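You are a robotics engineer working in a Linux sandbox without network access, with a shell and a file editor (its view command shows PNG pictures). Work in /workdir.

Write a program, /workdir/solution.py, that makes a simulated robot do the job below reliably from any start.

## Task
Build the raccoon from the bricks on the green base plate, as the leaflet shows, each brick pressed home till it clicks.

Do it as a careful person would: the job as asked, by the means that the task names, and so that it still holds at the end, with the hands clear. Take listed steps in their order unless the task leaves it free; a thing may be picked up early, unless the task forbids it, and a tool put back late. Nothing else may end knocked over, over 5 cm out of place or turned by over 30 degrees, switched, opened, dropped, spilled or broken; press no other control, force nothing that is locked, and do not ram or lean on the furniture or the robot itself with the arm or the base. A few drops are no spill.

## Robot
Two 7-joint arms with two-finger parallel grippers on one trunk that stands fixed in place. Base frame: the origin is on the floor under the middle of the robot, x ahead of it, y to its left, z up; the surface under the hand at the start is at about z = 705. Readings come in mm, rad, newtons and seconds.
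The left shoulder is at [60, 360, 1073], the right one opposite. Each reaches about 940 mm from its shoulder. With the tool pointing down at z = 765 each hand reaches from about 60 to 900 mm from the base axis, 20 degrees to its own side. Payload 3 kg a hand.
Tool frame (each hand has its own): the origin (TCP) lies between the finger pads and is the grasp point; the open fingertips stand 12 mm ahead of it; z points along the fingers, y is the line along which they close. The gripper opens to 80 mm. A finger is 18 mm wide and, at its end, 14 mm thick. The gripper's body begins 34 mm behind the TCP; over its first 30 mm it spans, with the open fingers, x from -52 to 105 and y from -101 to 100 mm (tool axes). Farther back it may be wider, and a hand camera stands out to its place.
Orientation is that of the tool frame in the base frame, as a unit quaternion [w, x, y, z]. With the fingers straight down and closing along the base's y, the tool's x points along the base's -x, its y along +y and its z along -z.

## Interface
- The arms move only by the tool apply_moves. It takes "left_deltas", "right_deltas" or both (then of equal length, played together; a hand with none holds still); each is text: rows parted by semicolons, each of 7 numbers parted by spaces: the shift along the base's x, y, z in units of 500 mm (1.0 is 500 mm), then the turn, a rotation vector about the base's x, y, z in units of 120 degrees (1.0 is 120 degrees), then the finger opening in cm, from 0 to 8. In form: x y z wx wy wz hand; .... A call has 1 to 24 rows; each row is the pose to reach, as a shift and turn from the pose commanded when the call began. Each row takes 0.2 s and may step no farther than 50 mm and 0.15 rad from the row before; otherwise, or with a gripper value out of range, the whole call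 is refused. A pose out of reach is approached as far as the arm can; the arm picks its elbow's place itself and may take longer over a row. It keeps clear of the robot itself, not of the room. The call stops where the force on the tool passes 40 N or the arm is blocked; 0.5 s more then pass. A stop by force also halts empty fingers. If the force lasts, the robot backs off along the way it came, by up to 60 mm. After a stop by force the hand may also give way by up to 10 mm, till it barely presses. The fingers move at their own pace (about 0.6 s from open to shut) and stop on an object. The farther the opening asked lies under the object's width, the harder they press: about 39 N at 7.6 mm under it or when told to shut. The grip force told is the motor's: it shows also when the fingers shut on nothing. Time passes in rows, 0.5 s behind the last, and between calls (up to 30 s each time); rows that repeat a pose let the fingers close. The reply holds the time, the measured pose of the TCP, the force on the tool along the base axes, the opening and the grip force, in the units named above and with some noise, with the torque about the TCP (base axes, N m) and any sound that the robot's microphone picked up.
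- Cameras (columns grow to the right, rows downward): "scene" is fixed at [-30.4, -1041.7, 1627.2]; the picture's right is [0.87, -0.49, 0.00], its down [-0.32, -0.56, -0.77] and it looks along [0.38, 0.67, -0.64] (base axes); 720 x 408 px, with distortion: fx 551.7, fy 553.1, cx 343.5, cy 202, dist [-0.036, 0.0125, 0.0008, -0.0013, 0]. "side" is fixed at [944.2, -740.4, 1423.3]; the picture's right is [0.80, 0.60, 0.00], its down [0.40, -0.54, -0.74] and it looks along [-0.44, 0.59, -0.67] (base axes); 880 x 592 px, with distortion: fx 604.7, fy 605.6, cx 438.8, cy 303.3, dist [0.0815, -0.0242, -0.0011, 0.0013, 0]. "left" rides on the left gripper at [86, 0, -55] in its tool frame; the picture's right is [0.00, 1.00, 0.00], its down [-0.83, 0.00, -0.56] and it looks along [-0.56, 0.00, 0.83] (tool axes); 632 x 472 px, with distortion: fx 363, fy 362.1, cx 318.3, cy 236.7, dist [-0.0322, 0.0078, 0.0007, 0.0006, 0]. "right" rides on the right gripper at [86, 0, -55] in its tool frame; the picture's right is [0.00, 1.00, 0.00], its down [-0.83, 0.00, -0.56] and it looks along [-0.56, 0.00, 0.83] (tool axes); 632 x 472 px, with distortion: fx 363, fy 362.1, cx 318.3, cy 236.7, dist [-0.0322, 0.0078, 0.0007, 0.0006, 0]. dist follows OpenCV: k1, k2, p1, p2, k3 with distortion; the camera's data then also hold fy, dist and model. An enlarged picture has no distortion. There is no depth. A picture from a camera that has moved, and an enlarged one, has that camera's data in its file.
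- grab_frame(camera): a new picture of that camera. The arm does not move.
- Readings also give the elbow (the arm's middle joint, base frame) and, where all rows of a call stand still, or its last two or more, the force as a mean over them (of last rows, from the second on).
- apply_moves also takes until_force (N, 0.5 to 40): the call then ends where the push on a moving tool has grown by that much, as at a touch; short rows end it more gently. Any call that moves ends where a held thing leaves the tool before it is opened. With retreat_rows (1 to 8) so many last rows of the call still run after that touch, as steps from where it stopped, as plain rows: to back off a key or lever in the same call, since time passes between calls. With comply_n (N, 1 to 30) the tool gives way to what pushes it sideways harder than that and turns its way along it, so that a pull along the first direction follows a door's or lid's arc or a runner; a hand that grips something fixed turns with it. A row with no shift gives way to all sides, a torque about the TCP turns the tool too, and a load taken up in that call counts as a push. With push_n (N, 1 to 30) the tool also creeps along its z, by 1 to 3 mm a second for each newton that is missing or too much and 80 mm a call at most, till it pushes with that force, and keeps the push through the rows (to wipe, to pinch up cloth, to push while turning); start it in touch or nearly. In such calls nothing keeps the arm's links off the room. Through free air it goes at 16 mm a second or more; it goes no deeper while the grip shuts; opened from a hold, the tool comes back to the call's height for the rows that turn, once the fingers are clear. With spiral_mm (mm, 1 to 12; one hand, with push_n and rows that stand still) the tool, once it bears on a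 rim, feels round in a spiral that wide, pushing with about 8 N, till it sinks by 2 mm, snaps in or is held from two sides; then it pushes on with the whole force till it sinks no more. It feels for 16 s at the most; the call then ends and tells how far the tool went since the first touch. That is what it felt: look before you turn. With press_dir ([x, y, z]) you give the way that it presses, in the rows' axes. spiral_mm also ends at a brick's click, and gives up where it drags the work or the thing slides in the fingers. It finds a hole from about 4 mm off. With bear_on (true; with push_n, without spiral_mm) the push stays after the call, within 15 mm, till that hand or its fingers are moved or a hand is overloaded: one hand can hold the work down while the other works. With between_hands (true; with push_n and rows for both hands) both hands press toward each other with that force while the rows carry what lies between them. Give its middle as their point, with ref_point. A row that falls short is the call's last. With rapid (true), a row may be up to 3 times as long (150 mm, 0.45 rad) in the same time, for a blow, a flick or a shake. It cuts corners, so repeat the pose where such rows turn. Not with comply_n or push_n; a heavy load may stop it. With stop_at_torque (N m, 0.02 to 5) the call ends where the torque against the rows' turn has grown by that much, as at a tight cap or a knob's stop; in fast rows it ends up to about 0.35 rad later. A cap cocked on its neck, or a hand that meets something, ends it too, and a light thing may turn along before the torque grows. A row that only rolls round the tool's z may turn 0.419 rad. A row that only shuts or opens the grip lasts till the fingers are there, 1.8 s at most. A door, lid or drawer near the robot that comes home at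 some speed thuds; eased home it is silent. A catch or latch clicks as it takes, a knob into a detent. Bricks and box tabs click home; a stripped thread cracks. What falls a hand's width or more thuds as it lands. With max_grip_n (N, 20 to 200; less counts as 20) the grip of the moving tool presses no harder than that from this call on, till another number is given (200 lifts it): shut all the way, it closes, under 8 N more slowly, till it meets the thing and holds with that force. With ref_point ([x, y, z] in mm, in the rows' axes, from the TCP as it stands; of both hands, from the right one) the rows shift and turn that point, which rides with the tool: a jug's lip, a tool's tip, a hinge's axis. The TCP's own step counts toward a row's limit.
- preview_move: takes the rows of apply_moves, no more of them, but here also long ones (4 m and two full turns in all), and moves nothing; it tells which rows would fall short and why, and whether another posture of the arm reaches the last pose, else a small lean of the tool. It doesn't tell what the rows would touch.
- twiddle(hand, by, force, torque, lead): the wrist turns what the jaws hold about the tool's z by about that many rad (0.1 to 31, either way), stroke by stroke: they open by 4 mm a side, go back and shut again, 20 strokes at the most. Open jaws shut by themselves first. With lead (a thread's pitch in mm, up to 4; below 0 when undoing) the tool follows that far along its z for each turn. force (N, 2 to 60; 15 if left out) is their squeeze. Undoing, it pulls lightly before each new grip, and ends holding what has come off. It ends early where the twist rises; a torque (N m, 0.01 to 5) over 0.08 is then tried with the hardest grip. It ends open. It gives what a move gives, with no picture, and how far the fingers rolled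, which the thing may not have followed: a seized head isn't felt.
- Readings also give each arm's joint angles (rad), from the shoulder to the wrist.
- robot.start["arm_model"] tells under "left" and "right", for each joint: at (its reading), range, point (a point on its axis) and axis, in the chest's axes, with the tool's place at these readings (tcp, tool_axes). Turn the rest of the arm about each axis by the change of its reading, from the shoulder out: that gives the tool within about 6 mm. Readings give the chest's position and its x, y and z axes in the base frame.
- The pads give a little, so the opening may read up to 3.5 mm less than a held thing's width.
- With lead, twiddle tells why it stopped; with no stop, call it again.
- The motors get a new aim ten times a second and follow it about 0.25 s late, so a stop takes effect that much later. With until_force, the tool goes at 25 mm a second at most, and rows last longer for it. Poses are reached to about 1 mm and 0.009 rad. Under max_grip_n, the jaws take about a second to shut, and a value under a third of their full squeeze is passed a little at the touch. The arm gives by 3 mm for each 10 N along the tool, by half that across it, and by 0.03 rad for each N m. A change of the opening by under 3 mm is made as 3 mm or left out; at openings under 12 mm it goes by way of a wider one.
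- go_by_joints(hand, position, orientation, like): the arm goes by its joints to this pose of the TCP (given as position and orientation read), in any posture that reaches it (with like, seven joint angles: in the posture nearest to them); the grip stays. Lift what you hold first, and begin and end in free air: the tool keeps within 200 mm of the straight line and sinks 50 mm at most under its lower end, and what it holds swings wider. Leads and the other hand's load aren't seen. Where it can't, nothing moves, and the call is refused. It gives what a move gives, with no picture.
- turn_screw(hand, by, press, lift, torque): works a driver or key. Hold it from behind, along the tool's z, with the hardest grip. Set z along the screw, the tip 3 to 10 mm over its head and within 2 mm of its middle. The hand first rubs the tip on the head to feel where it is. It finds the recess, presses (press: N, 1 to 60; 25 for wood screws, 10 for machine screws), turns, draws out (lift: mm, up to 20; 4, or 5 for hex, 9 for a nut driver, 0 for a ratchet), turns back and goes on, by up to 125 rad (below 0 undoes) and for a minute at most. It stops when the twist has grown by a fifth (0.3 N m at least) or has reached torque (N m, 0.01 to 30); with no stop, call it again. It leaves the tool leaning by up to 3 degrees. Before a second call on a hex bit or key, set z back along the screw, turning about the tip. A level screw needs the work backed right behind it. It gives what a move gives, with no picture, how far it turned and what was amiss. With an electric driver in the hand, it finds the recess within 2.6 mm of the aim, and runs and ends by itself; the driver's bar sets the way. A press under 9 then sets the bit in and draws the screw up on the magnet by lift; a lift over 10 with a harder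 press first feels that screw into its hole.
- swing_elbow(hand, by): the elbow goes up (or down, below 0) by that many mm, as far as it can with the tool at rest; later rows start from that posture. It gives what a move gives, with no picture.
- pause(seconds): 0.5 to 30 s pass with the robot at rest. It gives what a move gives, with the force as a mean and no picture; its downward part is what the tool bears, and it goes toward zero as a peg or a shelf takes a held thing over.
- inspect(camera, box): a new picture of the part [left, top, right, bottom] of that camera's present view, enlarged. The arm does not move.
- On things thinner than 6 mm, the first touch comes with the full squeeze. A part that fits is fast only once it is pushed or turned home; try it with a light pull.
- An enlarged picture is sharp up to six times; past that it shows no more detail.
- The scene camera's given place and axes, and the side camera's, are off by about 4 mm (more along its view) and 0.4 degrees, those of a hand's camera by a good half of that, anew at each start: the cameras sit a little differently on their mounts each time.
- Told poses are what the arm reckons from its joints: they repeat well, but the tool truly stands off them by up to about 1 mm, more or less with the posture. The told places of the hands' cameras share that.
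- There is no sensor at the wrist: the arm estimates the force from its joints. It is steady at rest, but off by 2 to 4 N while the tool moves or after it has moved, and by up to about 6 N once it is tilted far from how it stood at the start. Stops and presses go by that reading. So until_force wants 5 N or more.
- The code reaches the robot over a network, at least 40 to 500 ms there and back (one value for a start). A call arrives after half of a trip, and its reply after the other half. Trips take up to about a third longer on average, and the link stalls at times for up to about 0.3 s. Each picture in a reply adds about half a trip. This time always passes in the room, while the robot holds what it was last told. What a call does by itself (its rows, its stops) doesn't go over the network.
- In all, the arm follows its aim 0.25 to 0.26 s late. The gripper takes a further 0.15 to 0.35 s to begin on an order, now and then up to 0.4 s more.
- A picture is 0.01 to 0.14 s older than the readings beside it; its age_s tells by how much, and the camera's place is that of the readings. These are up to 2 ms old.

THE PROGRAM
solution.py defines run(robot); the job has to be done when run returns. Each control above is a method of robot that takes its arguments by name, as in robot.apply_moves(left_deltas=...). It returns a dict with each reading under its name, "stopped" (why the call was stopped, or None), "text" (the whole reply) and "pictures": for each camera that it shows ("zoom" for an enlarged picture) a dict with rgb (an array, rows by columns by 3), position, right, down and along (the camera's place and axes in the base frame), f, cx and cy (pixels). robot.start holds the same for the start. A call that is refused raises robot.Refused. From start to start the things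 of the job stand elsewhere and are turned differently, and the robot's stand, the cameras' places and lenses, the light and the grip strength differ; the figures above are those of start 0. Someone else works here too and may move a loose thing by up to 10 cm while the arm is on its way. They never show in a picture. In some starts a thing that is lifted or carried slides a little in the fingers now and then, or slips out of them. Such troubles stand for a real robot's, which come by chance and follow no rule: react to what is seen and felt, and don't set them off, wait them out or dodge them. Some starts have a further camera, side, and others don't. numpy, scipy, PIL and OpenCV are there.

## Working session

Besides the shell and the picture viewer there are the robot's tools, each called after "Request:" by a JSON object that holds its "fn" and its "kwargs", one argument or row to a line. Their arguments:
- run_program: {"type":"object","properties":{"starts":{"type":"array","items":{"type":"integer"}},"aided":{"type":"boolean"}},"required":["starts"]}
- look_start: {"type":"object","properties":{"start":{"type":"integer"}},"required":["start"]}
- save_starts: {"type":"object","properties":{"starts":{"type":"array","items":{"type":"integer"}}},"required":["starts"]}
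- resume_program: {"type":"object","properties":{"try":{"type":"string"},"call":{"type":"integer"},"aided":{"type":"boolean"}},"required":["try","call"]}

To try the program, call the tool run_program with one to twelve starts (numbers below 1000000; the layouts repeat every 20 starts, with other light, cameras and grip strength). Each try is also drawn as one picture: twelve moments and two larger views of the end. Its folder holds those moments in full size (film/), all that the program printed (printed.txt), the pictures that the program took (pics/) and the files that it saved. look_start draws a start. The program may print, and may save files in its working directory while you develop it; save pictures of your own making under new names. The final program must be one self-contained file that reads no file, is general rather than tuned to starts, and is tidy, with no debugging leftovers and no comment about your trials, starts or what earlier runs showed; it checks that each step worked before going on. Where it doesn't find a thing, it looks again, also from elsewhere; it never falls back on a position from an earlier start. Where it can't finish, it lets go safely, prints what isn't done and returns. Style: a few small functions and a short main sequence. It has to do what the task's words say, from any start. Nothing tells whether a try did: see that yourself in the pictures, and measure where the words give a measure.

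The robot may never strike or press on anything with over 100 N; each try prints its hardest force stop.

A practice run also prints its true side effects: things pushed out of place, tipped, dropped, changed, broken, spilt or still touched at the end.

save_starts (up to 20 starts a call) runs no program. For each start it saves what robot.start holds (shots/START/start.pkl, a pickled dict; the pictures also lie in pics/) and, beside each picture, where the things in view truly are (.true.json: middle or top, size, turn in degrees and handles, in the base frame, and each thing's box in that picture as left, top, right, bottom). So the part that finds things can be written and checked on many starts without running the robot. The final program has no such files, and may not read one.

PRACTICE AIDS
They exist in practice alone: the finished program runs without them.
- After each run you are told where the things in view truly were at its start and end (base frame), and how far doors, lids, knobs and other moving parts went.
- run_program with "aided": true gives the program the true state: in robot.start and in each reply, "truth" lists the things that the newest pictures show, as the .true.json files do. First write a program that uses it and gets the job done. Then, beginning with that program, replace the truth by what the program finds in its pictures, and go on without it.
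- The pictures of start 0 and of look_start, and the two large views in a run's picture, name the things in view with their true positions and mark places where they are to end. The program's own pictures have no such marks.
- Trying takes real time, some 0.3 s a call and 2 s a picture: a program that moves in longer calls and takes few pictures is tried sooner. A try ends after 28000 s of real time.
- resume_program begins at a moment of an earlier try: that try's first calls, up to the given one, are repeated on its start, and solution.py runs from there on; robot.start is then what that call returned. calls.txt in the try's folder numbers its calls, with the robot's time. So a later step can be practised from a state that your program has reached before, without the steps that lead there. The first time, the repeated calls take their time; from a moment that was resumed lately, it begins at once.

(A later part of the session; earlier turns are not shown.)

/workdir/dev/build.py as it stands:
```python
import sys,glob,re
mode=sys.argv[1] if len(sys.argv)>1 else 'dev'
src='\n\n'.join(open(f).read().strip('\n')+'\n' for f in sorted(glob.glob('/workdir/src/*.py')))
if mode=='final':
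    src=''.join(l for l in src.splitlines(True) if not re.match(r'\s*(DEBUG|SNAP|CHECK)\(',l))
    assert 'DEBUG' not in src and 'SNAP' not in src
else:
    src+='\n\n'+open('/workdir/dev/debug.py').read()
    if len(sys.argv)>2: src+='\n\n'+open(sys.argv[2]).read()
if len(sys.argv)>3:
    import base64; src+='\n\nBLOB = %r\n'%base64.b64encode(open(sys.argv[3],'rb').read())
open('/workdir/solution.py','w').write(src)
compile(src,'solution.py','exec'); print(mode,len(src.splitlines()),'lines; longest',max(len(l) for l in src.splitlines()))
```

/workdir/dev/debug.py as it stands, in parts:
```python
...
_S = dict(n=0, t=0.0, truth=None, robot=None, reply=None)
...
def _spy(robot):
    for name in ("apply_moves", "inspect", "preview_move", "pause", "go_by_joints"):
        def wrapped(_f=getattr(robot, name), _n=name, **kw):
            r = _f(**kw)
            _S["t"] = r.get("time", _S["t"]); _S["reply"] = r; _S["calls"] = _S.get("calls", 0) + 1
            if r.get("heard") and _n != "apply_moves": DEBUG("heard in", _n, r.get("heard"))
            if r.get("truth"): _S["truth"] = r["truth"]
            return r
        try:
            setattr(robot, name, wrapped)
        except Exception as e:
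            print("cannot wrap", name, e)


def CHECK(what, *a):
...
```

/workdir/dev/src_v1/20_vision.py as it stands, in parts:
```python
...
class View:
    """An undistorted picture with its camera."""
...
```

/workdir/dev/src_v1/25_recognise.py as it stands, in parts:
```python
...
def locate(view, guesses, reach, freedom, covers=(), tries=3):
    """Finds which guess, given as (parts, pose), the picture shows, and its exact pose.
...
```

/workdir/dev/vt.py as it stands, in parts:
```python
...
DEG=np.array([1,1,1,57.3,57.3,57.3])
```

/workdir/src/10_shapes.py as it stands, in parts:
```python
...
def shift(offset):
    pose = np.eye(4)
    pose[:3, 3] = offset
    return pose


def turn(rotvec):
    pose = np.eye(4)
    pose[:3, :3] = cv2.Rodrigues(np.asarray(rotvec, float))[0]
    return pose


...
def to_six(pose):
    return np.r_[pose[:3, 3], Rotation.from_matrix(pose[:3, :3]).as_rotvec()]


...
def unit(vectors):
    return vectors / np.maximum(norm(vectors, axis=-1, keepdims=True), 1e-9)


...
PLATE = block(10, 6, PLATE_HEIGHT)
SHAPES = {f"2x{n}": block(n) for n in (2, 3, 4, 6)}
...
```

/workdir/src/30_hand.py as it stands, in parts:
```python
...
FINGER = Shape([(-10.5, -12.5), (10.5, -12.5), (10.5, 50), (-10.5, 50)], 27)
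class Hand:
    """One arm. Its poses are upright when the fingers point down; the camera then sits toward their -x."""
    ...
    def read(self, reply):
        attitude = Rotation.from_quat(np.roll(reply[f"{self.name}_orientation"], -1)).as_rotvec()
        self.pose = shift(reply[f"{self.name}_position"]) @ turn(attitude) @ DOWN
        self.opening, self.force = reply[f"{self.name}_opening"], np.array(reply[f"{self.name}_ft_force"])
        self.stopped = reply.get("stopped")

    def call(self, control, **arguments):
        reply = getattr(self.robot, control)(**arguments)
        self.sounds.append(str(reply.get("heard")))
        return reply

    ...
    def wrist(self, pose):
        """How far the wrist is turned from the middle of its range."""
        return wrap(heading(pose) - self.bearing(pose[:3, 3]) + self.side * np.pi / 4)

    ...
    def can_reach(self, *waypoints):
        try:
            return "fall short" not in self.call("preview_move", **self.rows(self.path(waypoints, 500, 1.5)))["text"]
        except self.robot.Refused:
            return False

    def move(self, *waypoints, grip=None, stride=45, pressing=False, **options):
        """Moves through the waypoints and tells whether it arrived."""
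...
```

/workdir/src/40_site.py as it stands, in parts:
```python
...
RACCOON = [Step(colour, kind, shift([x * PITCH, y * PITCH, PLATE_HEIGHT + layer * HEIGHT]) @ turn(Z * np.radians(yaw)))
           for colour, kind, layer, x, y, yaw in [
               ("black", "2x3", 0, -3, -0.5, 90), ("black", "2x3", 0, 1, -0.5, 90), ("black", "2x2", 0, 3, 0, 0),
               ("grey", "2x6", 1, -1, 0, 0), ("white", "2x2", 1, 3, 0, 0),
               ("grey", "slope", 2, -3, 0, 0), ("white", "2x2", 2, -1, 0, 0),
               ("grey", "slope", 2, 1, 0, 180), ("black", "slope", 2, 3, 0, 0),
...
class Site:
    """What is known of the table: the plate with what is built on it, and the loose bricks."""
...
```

```bash
cd /workdir && for s in 13 6 7 9 12; do echo "== $s"; python3 - <<E
import re
L=open('runs/017_start$s/log.txt').read().split('\n')
for l in L:
    if 'recognise' in l:
        m=re.findall(r'\[\s*([-\d.]+)\s+([-\d.]+)\s+([-\d.]+)\s*\]',l); x,y=map(float,m[0][:2]); r=((x-60)**2+(abs(y)-360)**2)**.5
        if r<310: print(l[:75],'r=%.0f'%r)
    if ' plan ' in l and (not 'refused 0' in l or float(re.search(r'cost (\S+)',l)[1])>0.6): print(l[:150])
E
done; sed -n 1,12p runs/016_start3/log.txt | cut -c1-900
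```

```text
== 13
[ 31.3 #24] recognise 2x6 q 0.89 [316.56 320.45 709.67] spot [313.69 328.48 r=260
[ 31.3 #26] recognise slope q 0.82 [321.86 210.71 709.36] spot [319.82 209. r=301
[ 62.5 #43] recognise 2x2 q 0.91 [ 282.25 -364.9   711.18] spot [ 278.   -3 r=222
[ 62.5 #44] recognise slope q 0.85 [ 313.43 -248.87  711.63] spot [ 311.17  r=277
[133.7 #104] plan 2x2 left cost 2.3 [ 0.   0.  20.5] 42.0 wrist [ 24.45 -12.56] refused 2
[198.8 #164] recognise 2x6 q 0.83 [316.73 320.39 710.05] spot [313.33 350.1 r=260
[198.8 #165] recognise slope q 0.90 [322.1  210.75 709.88] spot [321.59 209 r=302
[449.0 #389] plan slope left cost 0.5 [ 3.   0.  20.5] 42.0 wrist [-56.03 -17.86] refused 1
== 6
[ 29.5 #23] recognise 2x6 q 0.88 [301.56 237.19 710.02] spot [296.72 248.78 r=271
[ 59.1 #43] recognise 2x3 q 0.93 [ 299.4  -365.27  710.98] spot [ 295.58 -3 r=239
[ 97.9 #77] plan 2x3 left cost 2.6 [ 0.   0.  20.5] 42.0 wrist [10.64  9.5 ] refused 1
[149.5 #126] plan 2x6 right cost 3.2 [-3.   0.  20.5] 42.0 wrist [-43.23  89.91] refused 0
== 7
[ 29.0 #23] recognise 2x6 q 0.88 [308.27 213.67 710.48] spot [303.81 183.9  r=288
[ 57.9 #40] recognise slope q 0.82 [ 315.97 -375.11  710.32] spot [ 314.62  r=256
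[ 57.9 #42] recognise 2x3 q 0.83 [ 302.09 -471.18  710.14] spot [ 300.19 -4 r=266
[ 97.4 #76] plan 2x3 right cost 0.7 [ 0.   0.  20.5] 42.0 wrist [ 71.25 -82.06] refused 0
[190.2 #171] plan slope right cost 0.9 [ 3.   0.  20.5] 42.0 wrist [-99.22   1.12] refused 0
[199.4 #178] recognise slope q 0.28 [ 196.96 -275.35  713.72] spot [ 196.9  r=161
[199.4 #180] recognise slope q 0.28 [ 196.92 -196.42  713.76] spot [ 196.12 r=213
[199.4 #181] recognise slope q 0.31 [ 197.24 -259.82  714.41] spot [ 196.19 r=170
[199.4 #182] recognise slope q 0.27 [ 196.52 -222.44  712.74] spot [ 196.71 r=194
[199.4 #183] recognise slope q 0.31 [ 197.35 -293.41  714.73] spot [ 197.36 r=153
[199.4 #184] recognise slope q 0.82 [ 319.78 -449.27  711.3 ] spot [ 318.27 r=275
[199.4 #185] recognise slope q 0.35 [ 196.93 -176.72  713.86] spot [ 196.6  r=229
[199.4 #186] recognise slope q 0.39 [ 196.82 -170.46  713.61] spot [ 195.89 r=234
[199.4 #188] recognise slope q 0.38 [ 181.48 -137.85  711.56] spot [ 191.66 r=253
[199.4 #190] recognise slope q 0.32 [ 197.1  -323.37  714.21] spot [ 206.31 r=142
[397.9 #364] plan slope right cost 1.2 [ 3.   0.  20.5] 42.0 wrist [-118.64    2.74] refused 0
== 9
[ 65.5 #43] recognise slope q 0.87 [ 352.44 -282.44  710.72] spot [ 351.35  r=303
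[ 65.5 #44] recognise 2x2 q 0.85 [ 353.03 -354.59  711.52] spot [ 350.63 -3 r=293
[ 65.5 #46] recognise slope q 0.80 [ 346.64 -410.11  710.53] spot [ 343.42  r=291
[447.8 #354] plan slope left cost 1.1 [ 3.   0.  20.5] 42.0 wrist [20.83 47.09] refused 2
== 12
[ 32.1 #24] recognise 2x6 q 0.84 [353.65 343.98 710.44] spot [351.79 368.28 r=294
[ 63.7 #44] recognise slope q 0.84 [ 354.36 -264.06  710.59] spot [ 353.81  r=310
[273.7 #221] plan slope right cost 2.7 [ 3.   0.  20.5] 42.0 wrist [ -15.89 -147.27] refused 0
[473.0 #412] right 0.6 [-40.94 -46.14  94.17] [ 443.22 -249.85  732.01] [487.24  43.64 846.5 ] 900.200445201353 False right hand would fall short: row 6, 7 (row 6: joint 7 at its end (1 is at the shoulder); short by 30.0 mm and 0.96 rad; another posture of the arm reaches the last pose)
[473.0 #413] right 2.1 [-40.94 -46.13  93.98] [ 446.12 -249.07  732.  ] [484.24  43.51 846.5 ] 900.200445201353 False right hand would fall short: row 6, 7 (row 6: joint 7 at its end (1 is at the shoulder); short by 30.0 mm and 0.96 rad; another posture of the arm reaches the last pose)
[473.0 #414] right 2.3 [-40.94 133.86 -85.83] [ 443.22 -249.85  732.01] [487.24  43.64 846.5 ] 900.200445201353 False right hand would fall short: row 4, 5, 6, 7 (row 4: joint 2, 7 at its end (1 is at the shoulder); short by 3.0 mm and 0.157 rad; another posture of the arm reaches the last pose)
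[473.0 #415] left 3.2 [ 27.48 -62.02  83.86] [ 440.32 -250.62  732.02] [490.24  43.78 846.5 ] 900.200445201353 False left hand would fall short: row 3, 4, 5 (row 3: the arm would meet the other arm; short by 12.0 mm and 0.052 rad; another posture of the arm reaches the last pose)
[473.0 #416] right 3.6 [-40.94 -46.12  93.79] [ 449.01 -248.3   731.99] [481.24  43.38 846.5 ] 900.200445201353 False right hand would fall short: row 6, 7 (row 6: joint 7 at its end (1 is at the shoulder); short by 29.0 mm and 0.96 rad; another posture of the arm reaches the last pose)
[473.0 #417] right 3.8 [-40.94 133.87 -86.02] [ 446.12 -249.07  732.  ] [484.24  43.51 846.5 ] 900.200445201353 False right hand would fall short: row 4, 5, 6, 7 (row 4: joint 2, 7 at its end (1 is at the shoulder); short by 3.0 mm and 0.157 rad; another posture of the arm reaches the last pose)
[473.0 #418] left 4.5 [ 27.48 117.98 -96.14] [ 440.32 -250.62  732.02] [490.24  43.78 846.5 ] 900.200445201353 False left hand would fall short: row 3, 4, 5 (row 3: the arm would meet the other arm; short by 13.0 mm and 0.0 rad; another posture of the arm reaches the last pose)
[473.0 #419] left 4.7 [ 27.48 -61.79  83.66] [ 437.42 -251.39  732.03] [493.23  43.91 846.5 ] 900.200445201353 False left hand would fall short: row 3, 4, 5 (row 3: the arm would meet the other arm; short by 15.0 mm and 0.052 rad; another posture of the arm reaches the last pose)
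[473.0 #420] right 5.3 [-40.94 133.88 -86.21] [ 449.01 -248.3   731.99] [481.24  43.38 846.5 ] 900.200445201353 False right hand would fall short: row 4, 5, 6, 7 (row 4: joint 2, 7 at its end (1 is at the shoulder); short by 2.0 mm and 0.175 rad; another posture of the arm reaches the last pose)
[473.0 #421] left 6.0 [ 27.48 118.21 -96.34] [ 437.42 -251.39  732.03] [493.23  43.91 846.5 ] 900.200445201353 False left hand would fall short: row 3, 4, 5, 6 (row 3: the arm would meet the other arm; short by 14.0 mm and 0.0 rad; another posture of the arm reaches the last pose)
```

```bash
cd /workdir && cat > dev/e6.py <<'E'
def run(robot):
    sounds, site = [], Site()
    hands = [Hand(robot, name, sounds) for name in ("left", "right")]
    CHECK("start", robot, hands, site)
    h = hands[1]
    def rep(tag):
        r = _S["reply"]; e = np.array(r["right_elbow"]); n = np.cross(Z, unit((h.pose[:3, 3] - h.shoulder) * [1, 1, 0]))
        print(tag, "tcp", h.pose[:3, 3].round(), "wrist %.0f" % np.degrees(h.wrist(h.pose)), "elbow", e.round(), "off %.0f" % ((e - h.shoulder) @ n), np.round(r["right_joint angles"], 2))
    def scan():
        for z in (731, 760, 790, 830, 870):
            out = []
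            for yaw in (-45, 45, 135):
                best = None
                for r in (300, 280, 265, 250, 235, 220, 200):
                    g = shift([60 + r, -380, z]) @ turn(Z * np.radians(yaw))
                    if h.can_reach(shift([400, -380, z]) @ turn(Z * np.radians(yaw)), g): best = r
                    else: break
                out.append(best)
            print("  z", z, out)
    h.move(shift([400, -380, 830]) @ turn(Z * np.radians(45))); rep("in")
    scan()
    for by in (-30, -40):
        h.read(h.call("swing_elbow", hand="right", by=by)); rep("swing %d" % by)
        print(_S["reply"]["text"][-200:])
        scan()
    h.read(h.call("swing_elbow", hand="right", by=200)); rep("up")
    for x, y, yaw in [(450, -380, 135), (450, -380, 180), (450, -100, 45), (450, -100, -45), (450, -380, -90), (450, -100, 135), (450, -380, 45), (330, -380, 45), (450, -380, 45)]:
        h.move(shift([x, y, 850]) @ turn(Z * np.radians(yaw))); rep("mv")
    h.read(h.call("swing_elbow", hand="right", by=200)); rep("up")
    h.read(h.call("swing_elbow", hand="right", by=200)); rep("up")
E
python3 dev/build.py dev dev/e6.py
```

```text
dev 1019 lines; longest 223
```

Request:
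{"fn": "run_program", "kwargs": {
  "starts": [0],
  "aided": true
}}

```text
start 0: the program crashed; ended at 18 s after 89 calls; force stops 0; side effects: none; picture: runs/018_start0/film.png
truly, at the start (base frame, mm): light green base plate middle [500.0, -199.0, 710.0], turned -160.0 degrees; black two-by-three brick middle [535.0, 159.0, 723.0], turned 101.0 degrees; black two-by-three brick middle [597.0, -432.0, 723.0], turned -176.0 degrees; black two-by-two brick middle [596.0, -369.0, 723.0], turned 94.0 degrees; grey two-by-six brick middle [526.0, -401.0, 723.0], turned 92.0 degrees; white two-by-two brick middle [617.0, 107.0, 723.0], turned 95.0 degrees; white two-by-two brick middle [586.0, 278.0, 723.0], turned 96.0 degrees; grey two-by-two sloped brick middle [606.0, -514.0, 723.0], turned -161.0 degrees; grey two-by-two sloped brick middle [445.0, -568.0, 723.0], turned 147.0 degrees; black two-by-two sloped brick middle [468.0, 120.0, 723.0], turned 101.0 degrees; white two-by-four brick middle [518.0, 250.0, 723.0], turned -79.0 degrees; black two-by-six brick middle [452.0, 229.0, 723.0], turned -81.0 degrees; grey two-by-four brick middle [598.0, 193.0, 723.0], turned 100.0 degrees; black two-by-two sloped brick middle [553.0, -538.0, 723.0], turned -105.0 degrees; black two-by-two sloped brick middle [434.0, -357.0, 723.0], turned -19.0 degrees; wooden play tray middle [539.0, 172.0, 712.0], turned -81.0 degrees
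truly, at the end (base frame, mm): light green base plate middle [500.0, -199.0, 710.0], turned -160.0 degrees; black two-by-three brick middle [535.0, 159.0, 723.0], turned 101.0 degrees; black two-by-three brick middle [597.0, -432.0, 723.0], turned -176.0 degrees; black two-by-two brick middle [596.0, -369.0, 723.0], turned 94.0 degrees; grey two-by-six brick middle [526.0, -401.0, 723.0], turned 92.0 degrees; white two-by-two brick middle [617.0, 107.0, 723.0], turned 95.0 degrees; white two-by-two brick middle [586.0, 278.0, 723.0], turned 96.0 degrees; grey two-by-two sloped brick middle [606.0, -514.0, 723.0], turned -161.0 degrees; grey two-by-two sloped brick middle [445.0, -568.0, 723.0], turned 147.0 degrees; black two-by-two sloped brick middle [468.0, 120.0, 723.0], turned 101.0 degrees; white two-by-four brick middle [518.0, 250.0, 723.0], turned -79.0 degrees; black two-by-six brick middle [452.0, 229.0, 723.0], turned -81.0 degrees; grey two-by-four brick middle [598.0, 193.0, 723.0], turned 100.0 degrees; black two-by-two sloped brick middle [553.0, -538.0, 723.0], turned -105.0 degrees; black two-by-two sloped brick middle [434.0, -357.0, 723.0], turned -19.0 degrees; wooden play tray middle [535.0, -450.0, 712.0], turned -90.0 degrees
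in tcp [ 400. -380.  830.] wrist 3 elbow [ 139. -365. 1390.] off -0 [ 0.12 -0.01 -0.18  2.91 -0.    0.24 -0.85]
  z 731 [200, 200, 200]
  z 760 [200, 200, 200]
  z 790 [220, 220, 220]
  z 830 [265, 265, 265]
  z 870 [265, 265, 265]
Traceback (most recent call last):
  File "solution.py", line 1012, in run
    h.read(h.call("swing_elbow", hand="right", by=by)); rep("swing %d" % by)
                                                        ~~~^^^^^^^^^^^^^^^^^
  File "solution.py", line 996, in rep
    r = _S["reply"]; e = np.array(r["right_elbow"]); n = np.cross(Z, unit((h.pose[:3, 3] - h.shoulder) * [1, 1, 0]))
                                  ~^^^^^^^^^^^^^^^
KeyError: 'right_elbow'
```

```bash
cd /workdir && sed -i 's/"pause", "go_by_joints")/"pause", "go_by_joints", "swing_elbow")/' dev/debug.py && python3 - <<'E'
s=open('/workdir/dev/e6.py').read()
s=s.replace('''        print(_S["reply"]["text"][-200:])
        scan()
''','')
s=s.replace('''    scan()
    for by''','''    for z, r in ((760, 240), (731, 220), (760, 220), (790, 240), (830, 265), (870, 280), (870, 340)):
        h.move(shift([60 + r, -380, z + 25]) @ turn(Z * np.radians(45))); rep("near")
    for by''')
open('/workdir/dev/e6.py','w').write(s)
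E
python3 dev/build.py dev dev/e6.py; tail -12 runs/017_start9/log.txt | cut -c1-250; cat runs/017_start9/printed.txt
```

```text
dev 1018 lines; longest 223
[438.0 #345]   SEATED grey 2x4 True F [-1.7  0.5 20.3] held [ -0.31   0.55 -20.67] flip 1.0
[441.3 #349]   VERIFY q 0.92 [ 0.05  0.13 -0.08  0.4  -0.07  0.06] clicks 12
[447.8 #354] plan slope left cost 1.1 [ 3.   0.  20.5] 42.0 wrist [20.83 47.09] refused 2
[452.6 #356]   hover q 0.95 [ 1.01 -1.89 -0.49 -0.02 -0.01  0.17] z 710.2
[467.8 #368]     touch F [-2.7  2.  10.7] None
[468.7 #369]     press F [-0.3 -1.7  9.4] None op 30.9
[469.7 #370]     press F [-1.3 -0.6 11.4] None op 30.9
[470.6 #371]     press F [-1.5 -0.8 11.7] None op 30.9
[471.6 #372]     press F [-2.6  2.  15.3] click op 30.9
[471.6 #372]   SEATED black slope True F [-2.6  2.  15.3] held [  2.86   0.2  -20.  ] flip -1.0
[474.8 #376]   VERIFY q 0.81 [-0.32 -0.11 -0.03 -0.27  1.32  0.28] clicks 13
[485.6 #398] END todo 1 calls 398 real 772 cpu 26
Not done: no black slope brick is in reach
```

Request:
{"fn": "run_program", "kwargs": {
  "starts": [0],
  "aided": true
}}

```text
start 0: the program ran to its end; ended at 34 s after 22 calls; force stops 0; side effects: none; picture: runs/019_start0/film.png
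truly, at the start (base frame, mm): light green base plate middle [500.0, -199.0, 710.0], turned -160.0 degrees; black two-by-three brick middle [535.0, 159.0, 723.0], turned 101.0 degrees; black two-by-three brick middle [597.0, -432.0, 723.0], turned -176.0 degrees; black two-by-two brick middle [596.0, -369.0, 723.0], turned 94.0 degrees; grey two-by-six brick middle [526.0, -401.0, 723.0], turned 92.0 degrees; white two-by-two brick middle [617.0, 107.0, 723.0], turned 95.0 degrees; white two-by-two brick middle [586.0, 278.0, 723.0], turned 96.0 degrees; grey two-by-two sloped brick middle [606.0, -514.0, 723.0], turned -161.0 degrees; grey two-by-two sloped brick middle [445.0, -568.0, 723.0], turned 147.0 degrees; black two-by-two sloped brick middle [468.0, 120.0, 723.0], turned 101.0 degrees; white two-by-four brick middle [518.0, 250.0, 723.0], turned -79.0 degrees; black two-by-six brick middle [452.0, 229.0, 723.0], turned -81.0 degrees; grey two-by-four brick middle [598.0, 193.0, 723.0], turned 100.0 degrees; black two-by-two sloped brick middle [553.0, -538.0, 723.0], turned -105.0 degrees; black two-by-two sloped brick middle [434.0, -357.0, 723.0], turned -19.0 degrees; wooden play tray middle [539.0, 172.0, 712.0], turned -81.0 degrees
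truly, at the end (base frame, mm): light green base plate middle [500.0, -199.0, 710.0], turned -160.0 degrees; black two-by-three brick middle [535.0, 159.0, 723.0], turned 101.0 degrees; black two-by-three brick middle [597.0, -432.0, 723.0], turned -176.0 degrees; black two-by-two brick middle [596.0, -369.0, 723.0], turned 94.0 degrees; grey two-by-six brick middle [526.0, -401.0, 723.0], turned 92.0 degrees; white two-by-two brick middle [617.0, 107.0, 723.0], turned 95.0 degrees; white two-by-two brick middle [586.0, 278.0, 723.0], turned 96.0 degrees; grey two-by-two sloped brick middle [606.0, -514.0, 723.0], turned -161.0 degrees; grey two-by-two sloped brick middle [445.0, -568.0, 723.0], turned 147.0 degrees; black two-by-two sloped brick middle [468.0, 120.0, 723.0], turned 101.0 degrees; white two-by-four brick middle [518.0, 250.0, 723.0], turned -79.0 degrees; black two-by-six brick middle [452.0, 229.0, 723.0], turned -81.0 degrees; grey two-by-four brick middle [598.0, 193.0, 723.0], turned 100.0 degrees; black two-by-two sloped brick middle [553.0, -538.0, 723.0], turned -105.0 degrees; black two-by-two sloped brick middle [434.0, -357.0, 723.0], turned -19.0 degrees; wooden play tray middle [535.0, -450.0, 712.0], turned -90.0 degrees
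.] wrist 4 elbow [ 139. -366. 1390.] off -1 [ 0.12 -0.01 -0.18  2.91 -0.    0.25 -0.85]
near tcp [ 301. -380.  785.] wrist 5 elbow [ 169. -294. 1374.] off 74 [ 0.92  0.16 -0.6   3.    1.45  0.09 -1.91]
near tcp [ 280. -381.  756.] wrist 5 elbow [ 202. -249. 1346.] off 124 [ 0.9   0.35 -0.54  2.91  1.94  0.19 -2.35]
near tcp [ 280. -380.  785.] wrist 5 elbow [ 167. -297. 1375.] off 73 [ 0.87  0.15 -0.52  3.02  1.6   0.07 -2.03]
near tcp [ 300. -379.  815.] wrist 5 elbow [ 194. -422. 1365.] off -51 [-0.96  0.3   1.12  2.78  2.26 -0.35 -2.93]
near tcp [ 325. -380.  855.] wrist 4 elbow [ 175. -442. 1367.] off -73 [-1.23  0.32  1.35  2.66  2.46 -0.5  -3.2 ]
near tcp [ 340. -381.  894.] wrist 4 elbow [ 154. -410. 1382.] off -43 [-1.35  0.17  1.38  2.56  2.82 -0.57 -3.62]
near tcp [ 343. -381.  894.] wrist 4 elbow [ 156. -414. 1380.] off -47 [-1.33  0.19  1.37  2.55  2.81 -0.58 -3.62]
swing -30 tcp [ 343. -380.  894.] wrist 4 elbow [ 156. -413. 1380.] off -46 [-1.33  0.18  1.37  2.55  2.81 -0.58 -3.62]
swing -40 tcp [ 343. -380.  894.] wrist 4 elbow [ 156. -413. 1380.] off -46 [-1.33  0.18  1.37  2.55  2.81 -0.58 -3.62]
up tcp [ 343. -380.  894.] wrist 4 elbow [ 156. -413. 1380.] off -46 [-1.33  0.18  1.37  2.55  2.81 -0.58 -3.62]
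mv tcp [ 358. -379.  888.] wrist 15 elbow [ 168. -432. 1373.] off -65 [-1.25  0.26  1.33  2.53  2.67 -0.57 -3.66]
mv tcp [ 360. -378.  884.] wrist 18 elbow [ 170. -435. 1371.] off -68 [-1.25  0.28  1.34  2.54  2.62 -0.57 -3.66]
mv tcp [ 407. -230.  864.] wrist -13 elbow [ 235. -327. 1347.] off -30 [-0.02  0.34  0.46  2.26  2.85 -0.57 -3.39]
mv tcp [ 411. -215.  861.] wrist -27 elbow [ 238. -315. 1343.] off -26 [ 0.06  0.35  0.41  2.23  2.86 -0.57 -3.16]
mv tcp [ 446. -370.  848.] wrist -126 elbow [ 254. -393. 1334.] off -28 [-0.32  0.4   0.37  2.2   2.88 -0.57 -1.46]
mv tcp [ 446. -289.  848.] wrist -72 elbow [ 260. -356. 1331.] off -32 [-0.14  0.42  0.4   2.18  2.85 -0.57 -2.39]
mv tcp [ 447. -351.  848.] wrist -20 elbow [ 257. -388. 1332.] off -32 [-0.31  0.41  0.4   2.19  2.86 -0.57 -3.29]
mv tcp [ 330. -380.  850.] wrist 4 elbow [ 183. -411. 1371.] off -42 [-0.93  0.22  0.99  2.61  2.7  -0.45 -3.48]
mv tcp [ 440. -380.  848.] wrist 3 elbow [ 251. -405. 1334.] off -35 [-0.42  0.4   0.46  2.22  2.81 -0.57 -3.63]
up tcp [ 439. -380.  848.] wrist 3 elbow [ 250. -405. 1334.] off -35 [-0.42  0.4   0.46  2.22  2.81 -0.57 -3.63]
up tcp [ 439. -380.  848.] wrist 3 elbow [ 251. -405. 1334.] off -35 [-0.42  0.4   0.46  2.22  2.81 -0.57 -3.63]
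```

```bash
cd /workdir
cat dev/t10.py; cat dev/vt.py | head -40
```

```text
exec(open('/workdir/dev/vt.py').read())
for f in ('30_hand','40_site'): exec(open(f'/workdir/src/{f}.py').read())
D=pickle.load(open('dev/seated.pkl','rb'))
obs=[];poses=[]
for j,d in enumerate(D):
    k=d['k']; st=RACCOON[k]; S=SHAPES[st.kind]; built=[(PLATE,np.eye(4))]+[(SHAPES[s.kind],s.pose) for s in RACCOON[:k]]
    vb=View(d['b'],d['M']); va=View(d['a'],d['M']); va.pose=vb.pose; va.eye=vb.eye
    H=vb.pose@inv(d['camera']); fing=[(FINGER,H@shift(Y*s*29)) for s in (1,-1)]
    f=locate(vb,[(built,d['pose'])],4,[5,5,5,.02,.02,.05],fing+[(S,d['pose']@st.pose)]); P=f.pose; poses.append(P)
    g=locate(va,[([(S,np.eye(4))],P@st.pose)],3,[4,2,4,.005,.1,.005],fing)
    fl=np.sign((inv(H)@g.pose)[0,0])
    print(d['run'],st.colour,st.kind,fl,'q %.2f %.2f'%(f.quality,g.quality),to_six(inv(P@st.pose)@g.pose)*DEG*[fl,fl,1,fl,fl,1],LAST['align'][0][6:])
    allp=built+[(S,st.pose)]
    for vi,v in enumerate((va,vb)):
      for i,(sh,pl) in enumerate(allp):
        Q=g.pose if i==len(built) else P@pl
        e=visible_edges(v,[(sh,Q)],fing+[(a,P@b) for n,(a,b) in enumerate(allp) if n!=i])
        if len(e.points)<3: continue
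        ac,off,q=match_edges(v,e,max(.9,.35*v.scale(Q[:3,3]))); ok=q>.45
        obs.append(dict(k=j,v=v,vi=vi,plate=i==0,slope=sh is SHAPES['slope'],pl=pl,layer=round((pl[2,3]-6)/19.2),e=moved(Edges(*(x[ok] for x in e)),inv(Q)),px=(v.project(e.points)+ac*off[:,None])[ok],ac=ac[ok],sc=v.scale(Q[:3,3])))
if len(sys.argv)>1:
  from scipy.sparse import lil_matrix
  names='b_foot b_top b_side b_holez b_rimz b_hole b_rim p_foot p_side p_holez p_rimz p_hole p_rim ridge lip layer du dv'.split(); N=len(names)
  def res(x,split=False):
    p=dict(zip(names,x)); out=[]
    for o in obs:
        e=o['e']; pts=e.points.copy(); g=e.groups; c='p_' if o['plate'] else 'b_'; b=g==BODY
        pts[b,:2]+=np.round(e.outward[b,:2]*.7)*p[c+'side']
        pts[b&(e.outward[:,2]<-.5),2]+=p[c+'foot']
        if not o['plate']: pts[b&(e.outward[:,2]>.5),2]+=p['b_top']; pts[:,2]+=o['layer']*p['layer']
        if o['slope']:
            w=np.clip((e.points[:,0]+15.85)/16,0,1); on=b&(e.outward[:,2]>.5)&(e.points[:,0]<.4)
            pts[on,0]+=p['ridge']*w[on]; pts[on,2]+=p['lip']*(1-w[on])
        for G,n in ((HOLE,'hole'),(RIM,'rim')): pts[g==G]+=e.outward[g==G]*p[c+n]+Z*p[c+n+'z']
        P=poses[o['k']]@from_six(x[N+6*o['k']:][:6])@o['pl']
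        out.append(((o['v'].project(apply(P,pts))+[p['du'],p['dv']]-o['px'])*o['ac']).sum(1)/o['sc'])
    return out if split else np.concatenate(out+[x[:N]*.02])
  x0=np.zeros(N+6*len(D)); n=[len(a) for a in res(x0,True)]; sp=lil_matrix((sum(n)+N,len(x0)),dtype=int); sp[:,:N]=1
  for o,a,b in zip(obs,np.cumsum([0]+n),np.cumsum(n)): sp[a:b,N+6*o['k']:N+6*o['k']+6]=1
  r=least_squares(res,x0,loss='soft_l1',f_scale=.08,x_scale='jac',jac_sparsity=sp,max_nfev=40)
  print({n:round(float(a),3) for n,a in zip(names,r.x)}, np.median(abs(r.fun)))
import sys,glob,pickle,json,time
for f in sorted(glob.glob('/workdir/src/[12]*.py')): exec(open(f).read())
np.set_printoptions(precision=2,suppress=True,linewidth=200)
def undist(p):
    if 'dist' not in p: return p
    K=np.array([[p['f'],0,p['cx']],[0,p['fy'],p['cy']],[0,0,1]]); K2=K.copy(); K2[1,1]=p['f']
    m=cv2.initUndistortRectifyMap(K,np.array(p['dist'],float),None,K2,(632,472),cv2.CV_32FC1)
    return dict(p,rgb=cv2.remap(p['rgb'],*m,cv2.INTER_CUBIC,borderMode=cv2.BORDER_REPLICATE))
def loadpic(f):
    p=json.load(open(f[:-4]+'.json')); p['rgb']=cv2.imread(f)[...,::-1]; return undist(p)
def truth(s):
    T={}
    for f in glob.glob(f'/workdir/shots/{s%20}/pics/*.true.json'):
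        for t in json.load(open(f))['things']: T[(t['name'],tuple(t['centre']))]=t
    return list(T.values())
def kind(t):
    n=t['name']
    return 'slope' if 'sloped' in n else '2x%d'%dict(two=2,three=3,four=4,six=6)[n.split()[1].split('-')[2]]
def tpose(t): return shift([*t['centre'][:2],t['foot_top_z'][0]])@turn(Z*np.radians(t['yaw']))
def draw(view,parts,covers=(),k=2,crop=None,size=None):
    im=np.ascontiguousarray((255*(view.rgb[...,::-1]/255)**.65).astype('uint8')); im=cv2.resize(im,None,fx=k,fy=k,interpolation=cv2.INTER_CUBIC)
    e=visible_edges(view,parts,covers)
    if len(e.points)==0: return im if size is None else cv2.resize(im,size)
    px=(view.project(e.points)+.5)*k-.5
    _,_,q=match_edges(view,e,max(.9,.25*view.scale(e.points.mean(0))))
    for p,qq in zip(px,q): cv2.circle(im,tuple(int(v*16) for v in p),20,(0,255,255) if qq>.4 else (0,0,255),-1,cv2.LINE_AA,4)
    if crop:
        c=(px.min(0)+px.max(0))/2; r=np.ptp(px,axis=0).max()/2+crop
        im=cv2.getRectSubPix(im,(int(2*r),int(2*r)),tuple(c))
    return im if size is None else cv2.resize(im,size,interpolation=cv2.INTER_AREA)
def grid(ims,cols,f='/workdir/dev/a.jpg'):
    ims=list(ims)
    while len(ims)%cols: ims.append(ims[0]*0)
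    cv2.imwrite(f,np.vstack([np.hstack(ims[i:i+cols]) for i in range(0,len(ims),cols)]))

LAST={}
def DEBUG(*a): pass
def SNAP(*a): pass
def CHECK(w,*a): LAST[w]=a
DEG=np.array([1,1,1,57.3,57.3,57.3])
```

```bash
cd /workdir && cat > dev/t21.py <<'E'
exec(open('/workdir/dev/vt.py').read())
for f in ('30_hand','40_site'): exec(open(f'/workdir/src/{f}.py').read())
D=pickle.load(open('dev/seated.pkl','rb'))
for j,d in enumerate(D):
    k=d['k']; st=RACCOON[k]; S=SHAPES[st.kind]; built=[(PLATE,np.eye(4))]+[(SHAPES[s.kind],s.pose) for s in RACCOON[:k]]
    if st.kind not in ('slope','2x2'): continue
    vb=View(d['b'],d['M']); va=View(d['a'],d['M']); va.pose=vb.pose; va.eye=vb.eye
    H=vb.pose@inv(d['camera']); fing=[(FINGER,H@shift(Y*s*29)) for s in (1,-1)]
    f=locate(vb,[(built,d['pose'])],4,[5,5,5,.02,.02,.05],fing+[(S,d['pose']@st.pose)]); P=f.pose
    o=[]
    for fr in (.1,.002):
        g=locate(va,[([(S,np.eye(4))],P@st.pose)],3,[4,2,4,.005,fr,.005],fing)
        fl=np.sign((inv(H)@g.pose)[0,0]); o.append(to_six(inv(P@st.pose)@g.pose)*DEG*[fl,fl,1,fl,fl,1])
    print(d['run'],st.kind,fl,o[0],o[1][[0,2,4]])
E
python3 dev/t21.py
```

```text
013_start0 2x2 -1.0 [ 0.13  0.14  0.28 -0.18  0.07 -0.02] [0.16 0.27 0.02]
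013_start0 2x2 1.0 [ 0.2   0.05 -0.1   0.19  0.02  0.04] [ 0.21 -0.11  0.01]
013_start0 slope -1.0 [ 0.19  0.1  -0.48 -0.06  1.14 -0.03] [ 0.21 -0.11  0.08]
013_start0 2x2 -1.0 [ 0.22  0.03  0.13 -0.15 -0.03  0.02] [ 0.21  0.13 -0.01]
013_start0 slope 1.0 [ 0.25  0.02 -0.15 -0.05  0.49 -0.05] [ 0.39 -0.18  0.03]
013_start3 2x2 -1.0 [ 0.17  0.08  0.3  -0.02 -0.16  0.02] [ 0.1   0.32 -0.05]
013_start3 2x2 -1.0 [ 0.15 -0.01 -0.06 -0.01  0.19 -0.04] [0.01 0.06 0.01]
013_start3 slope -1.0 [-0.18 -0.   -0.27  0.02  1.05 -0.02] [ 0.25 -0.12  0.02]
013_start3 2x2 -1.0 [-0.16  0.11  0.57  0.03 -0.31  0.09] [-0.31  0.61 -0.1 ]
013_start3 slope 1.0 [ 0.03  0.19 -0.22  0.12  1.1   0.04] [ 0.58 -0.4   0.03]
```

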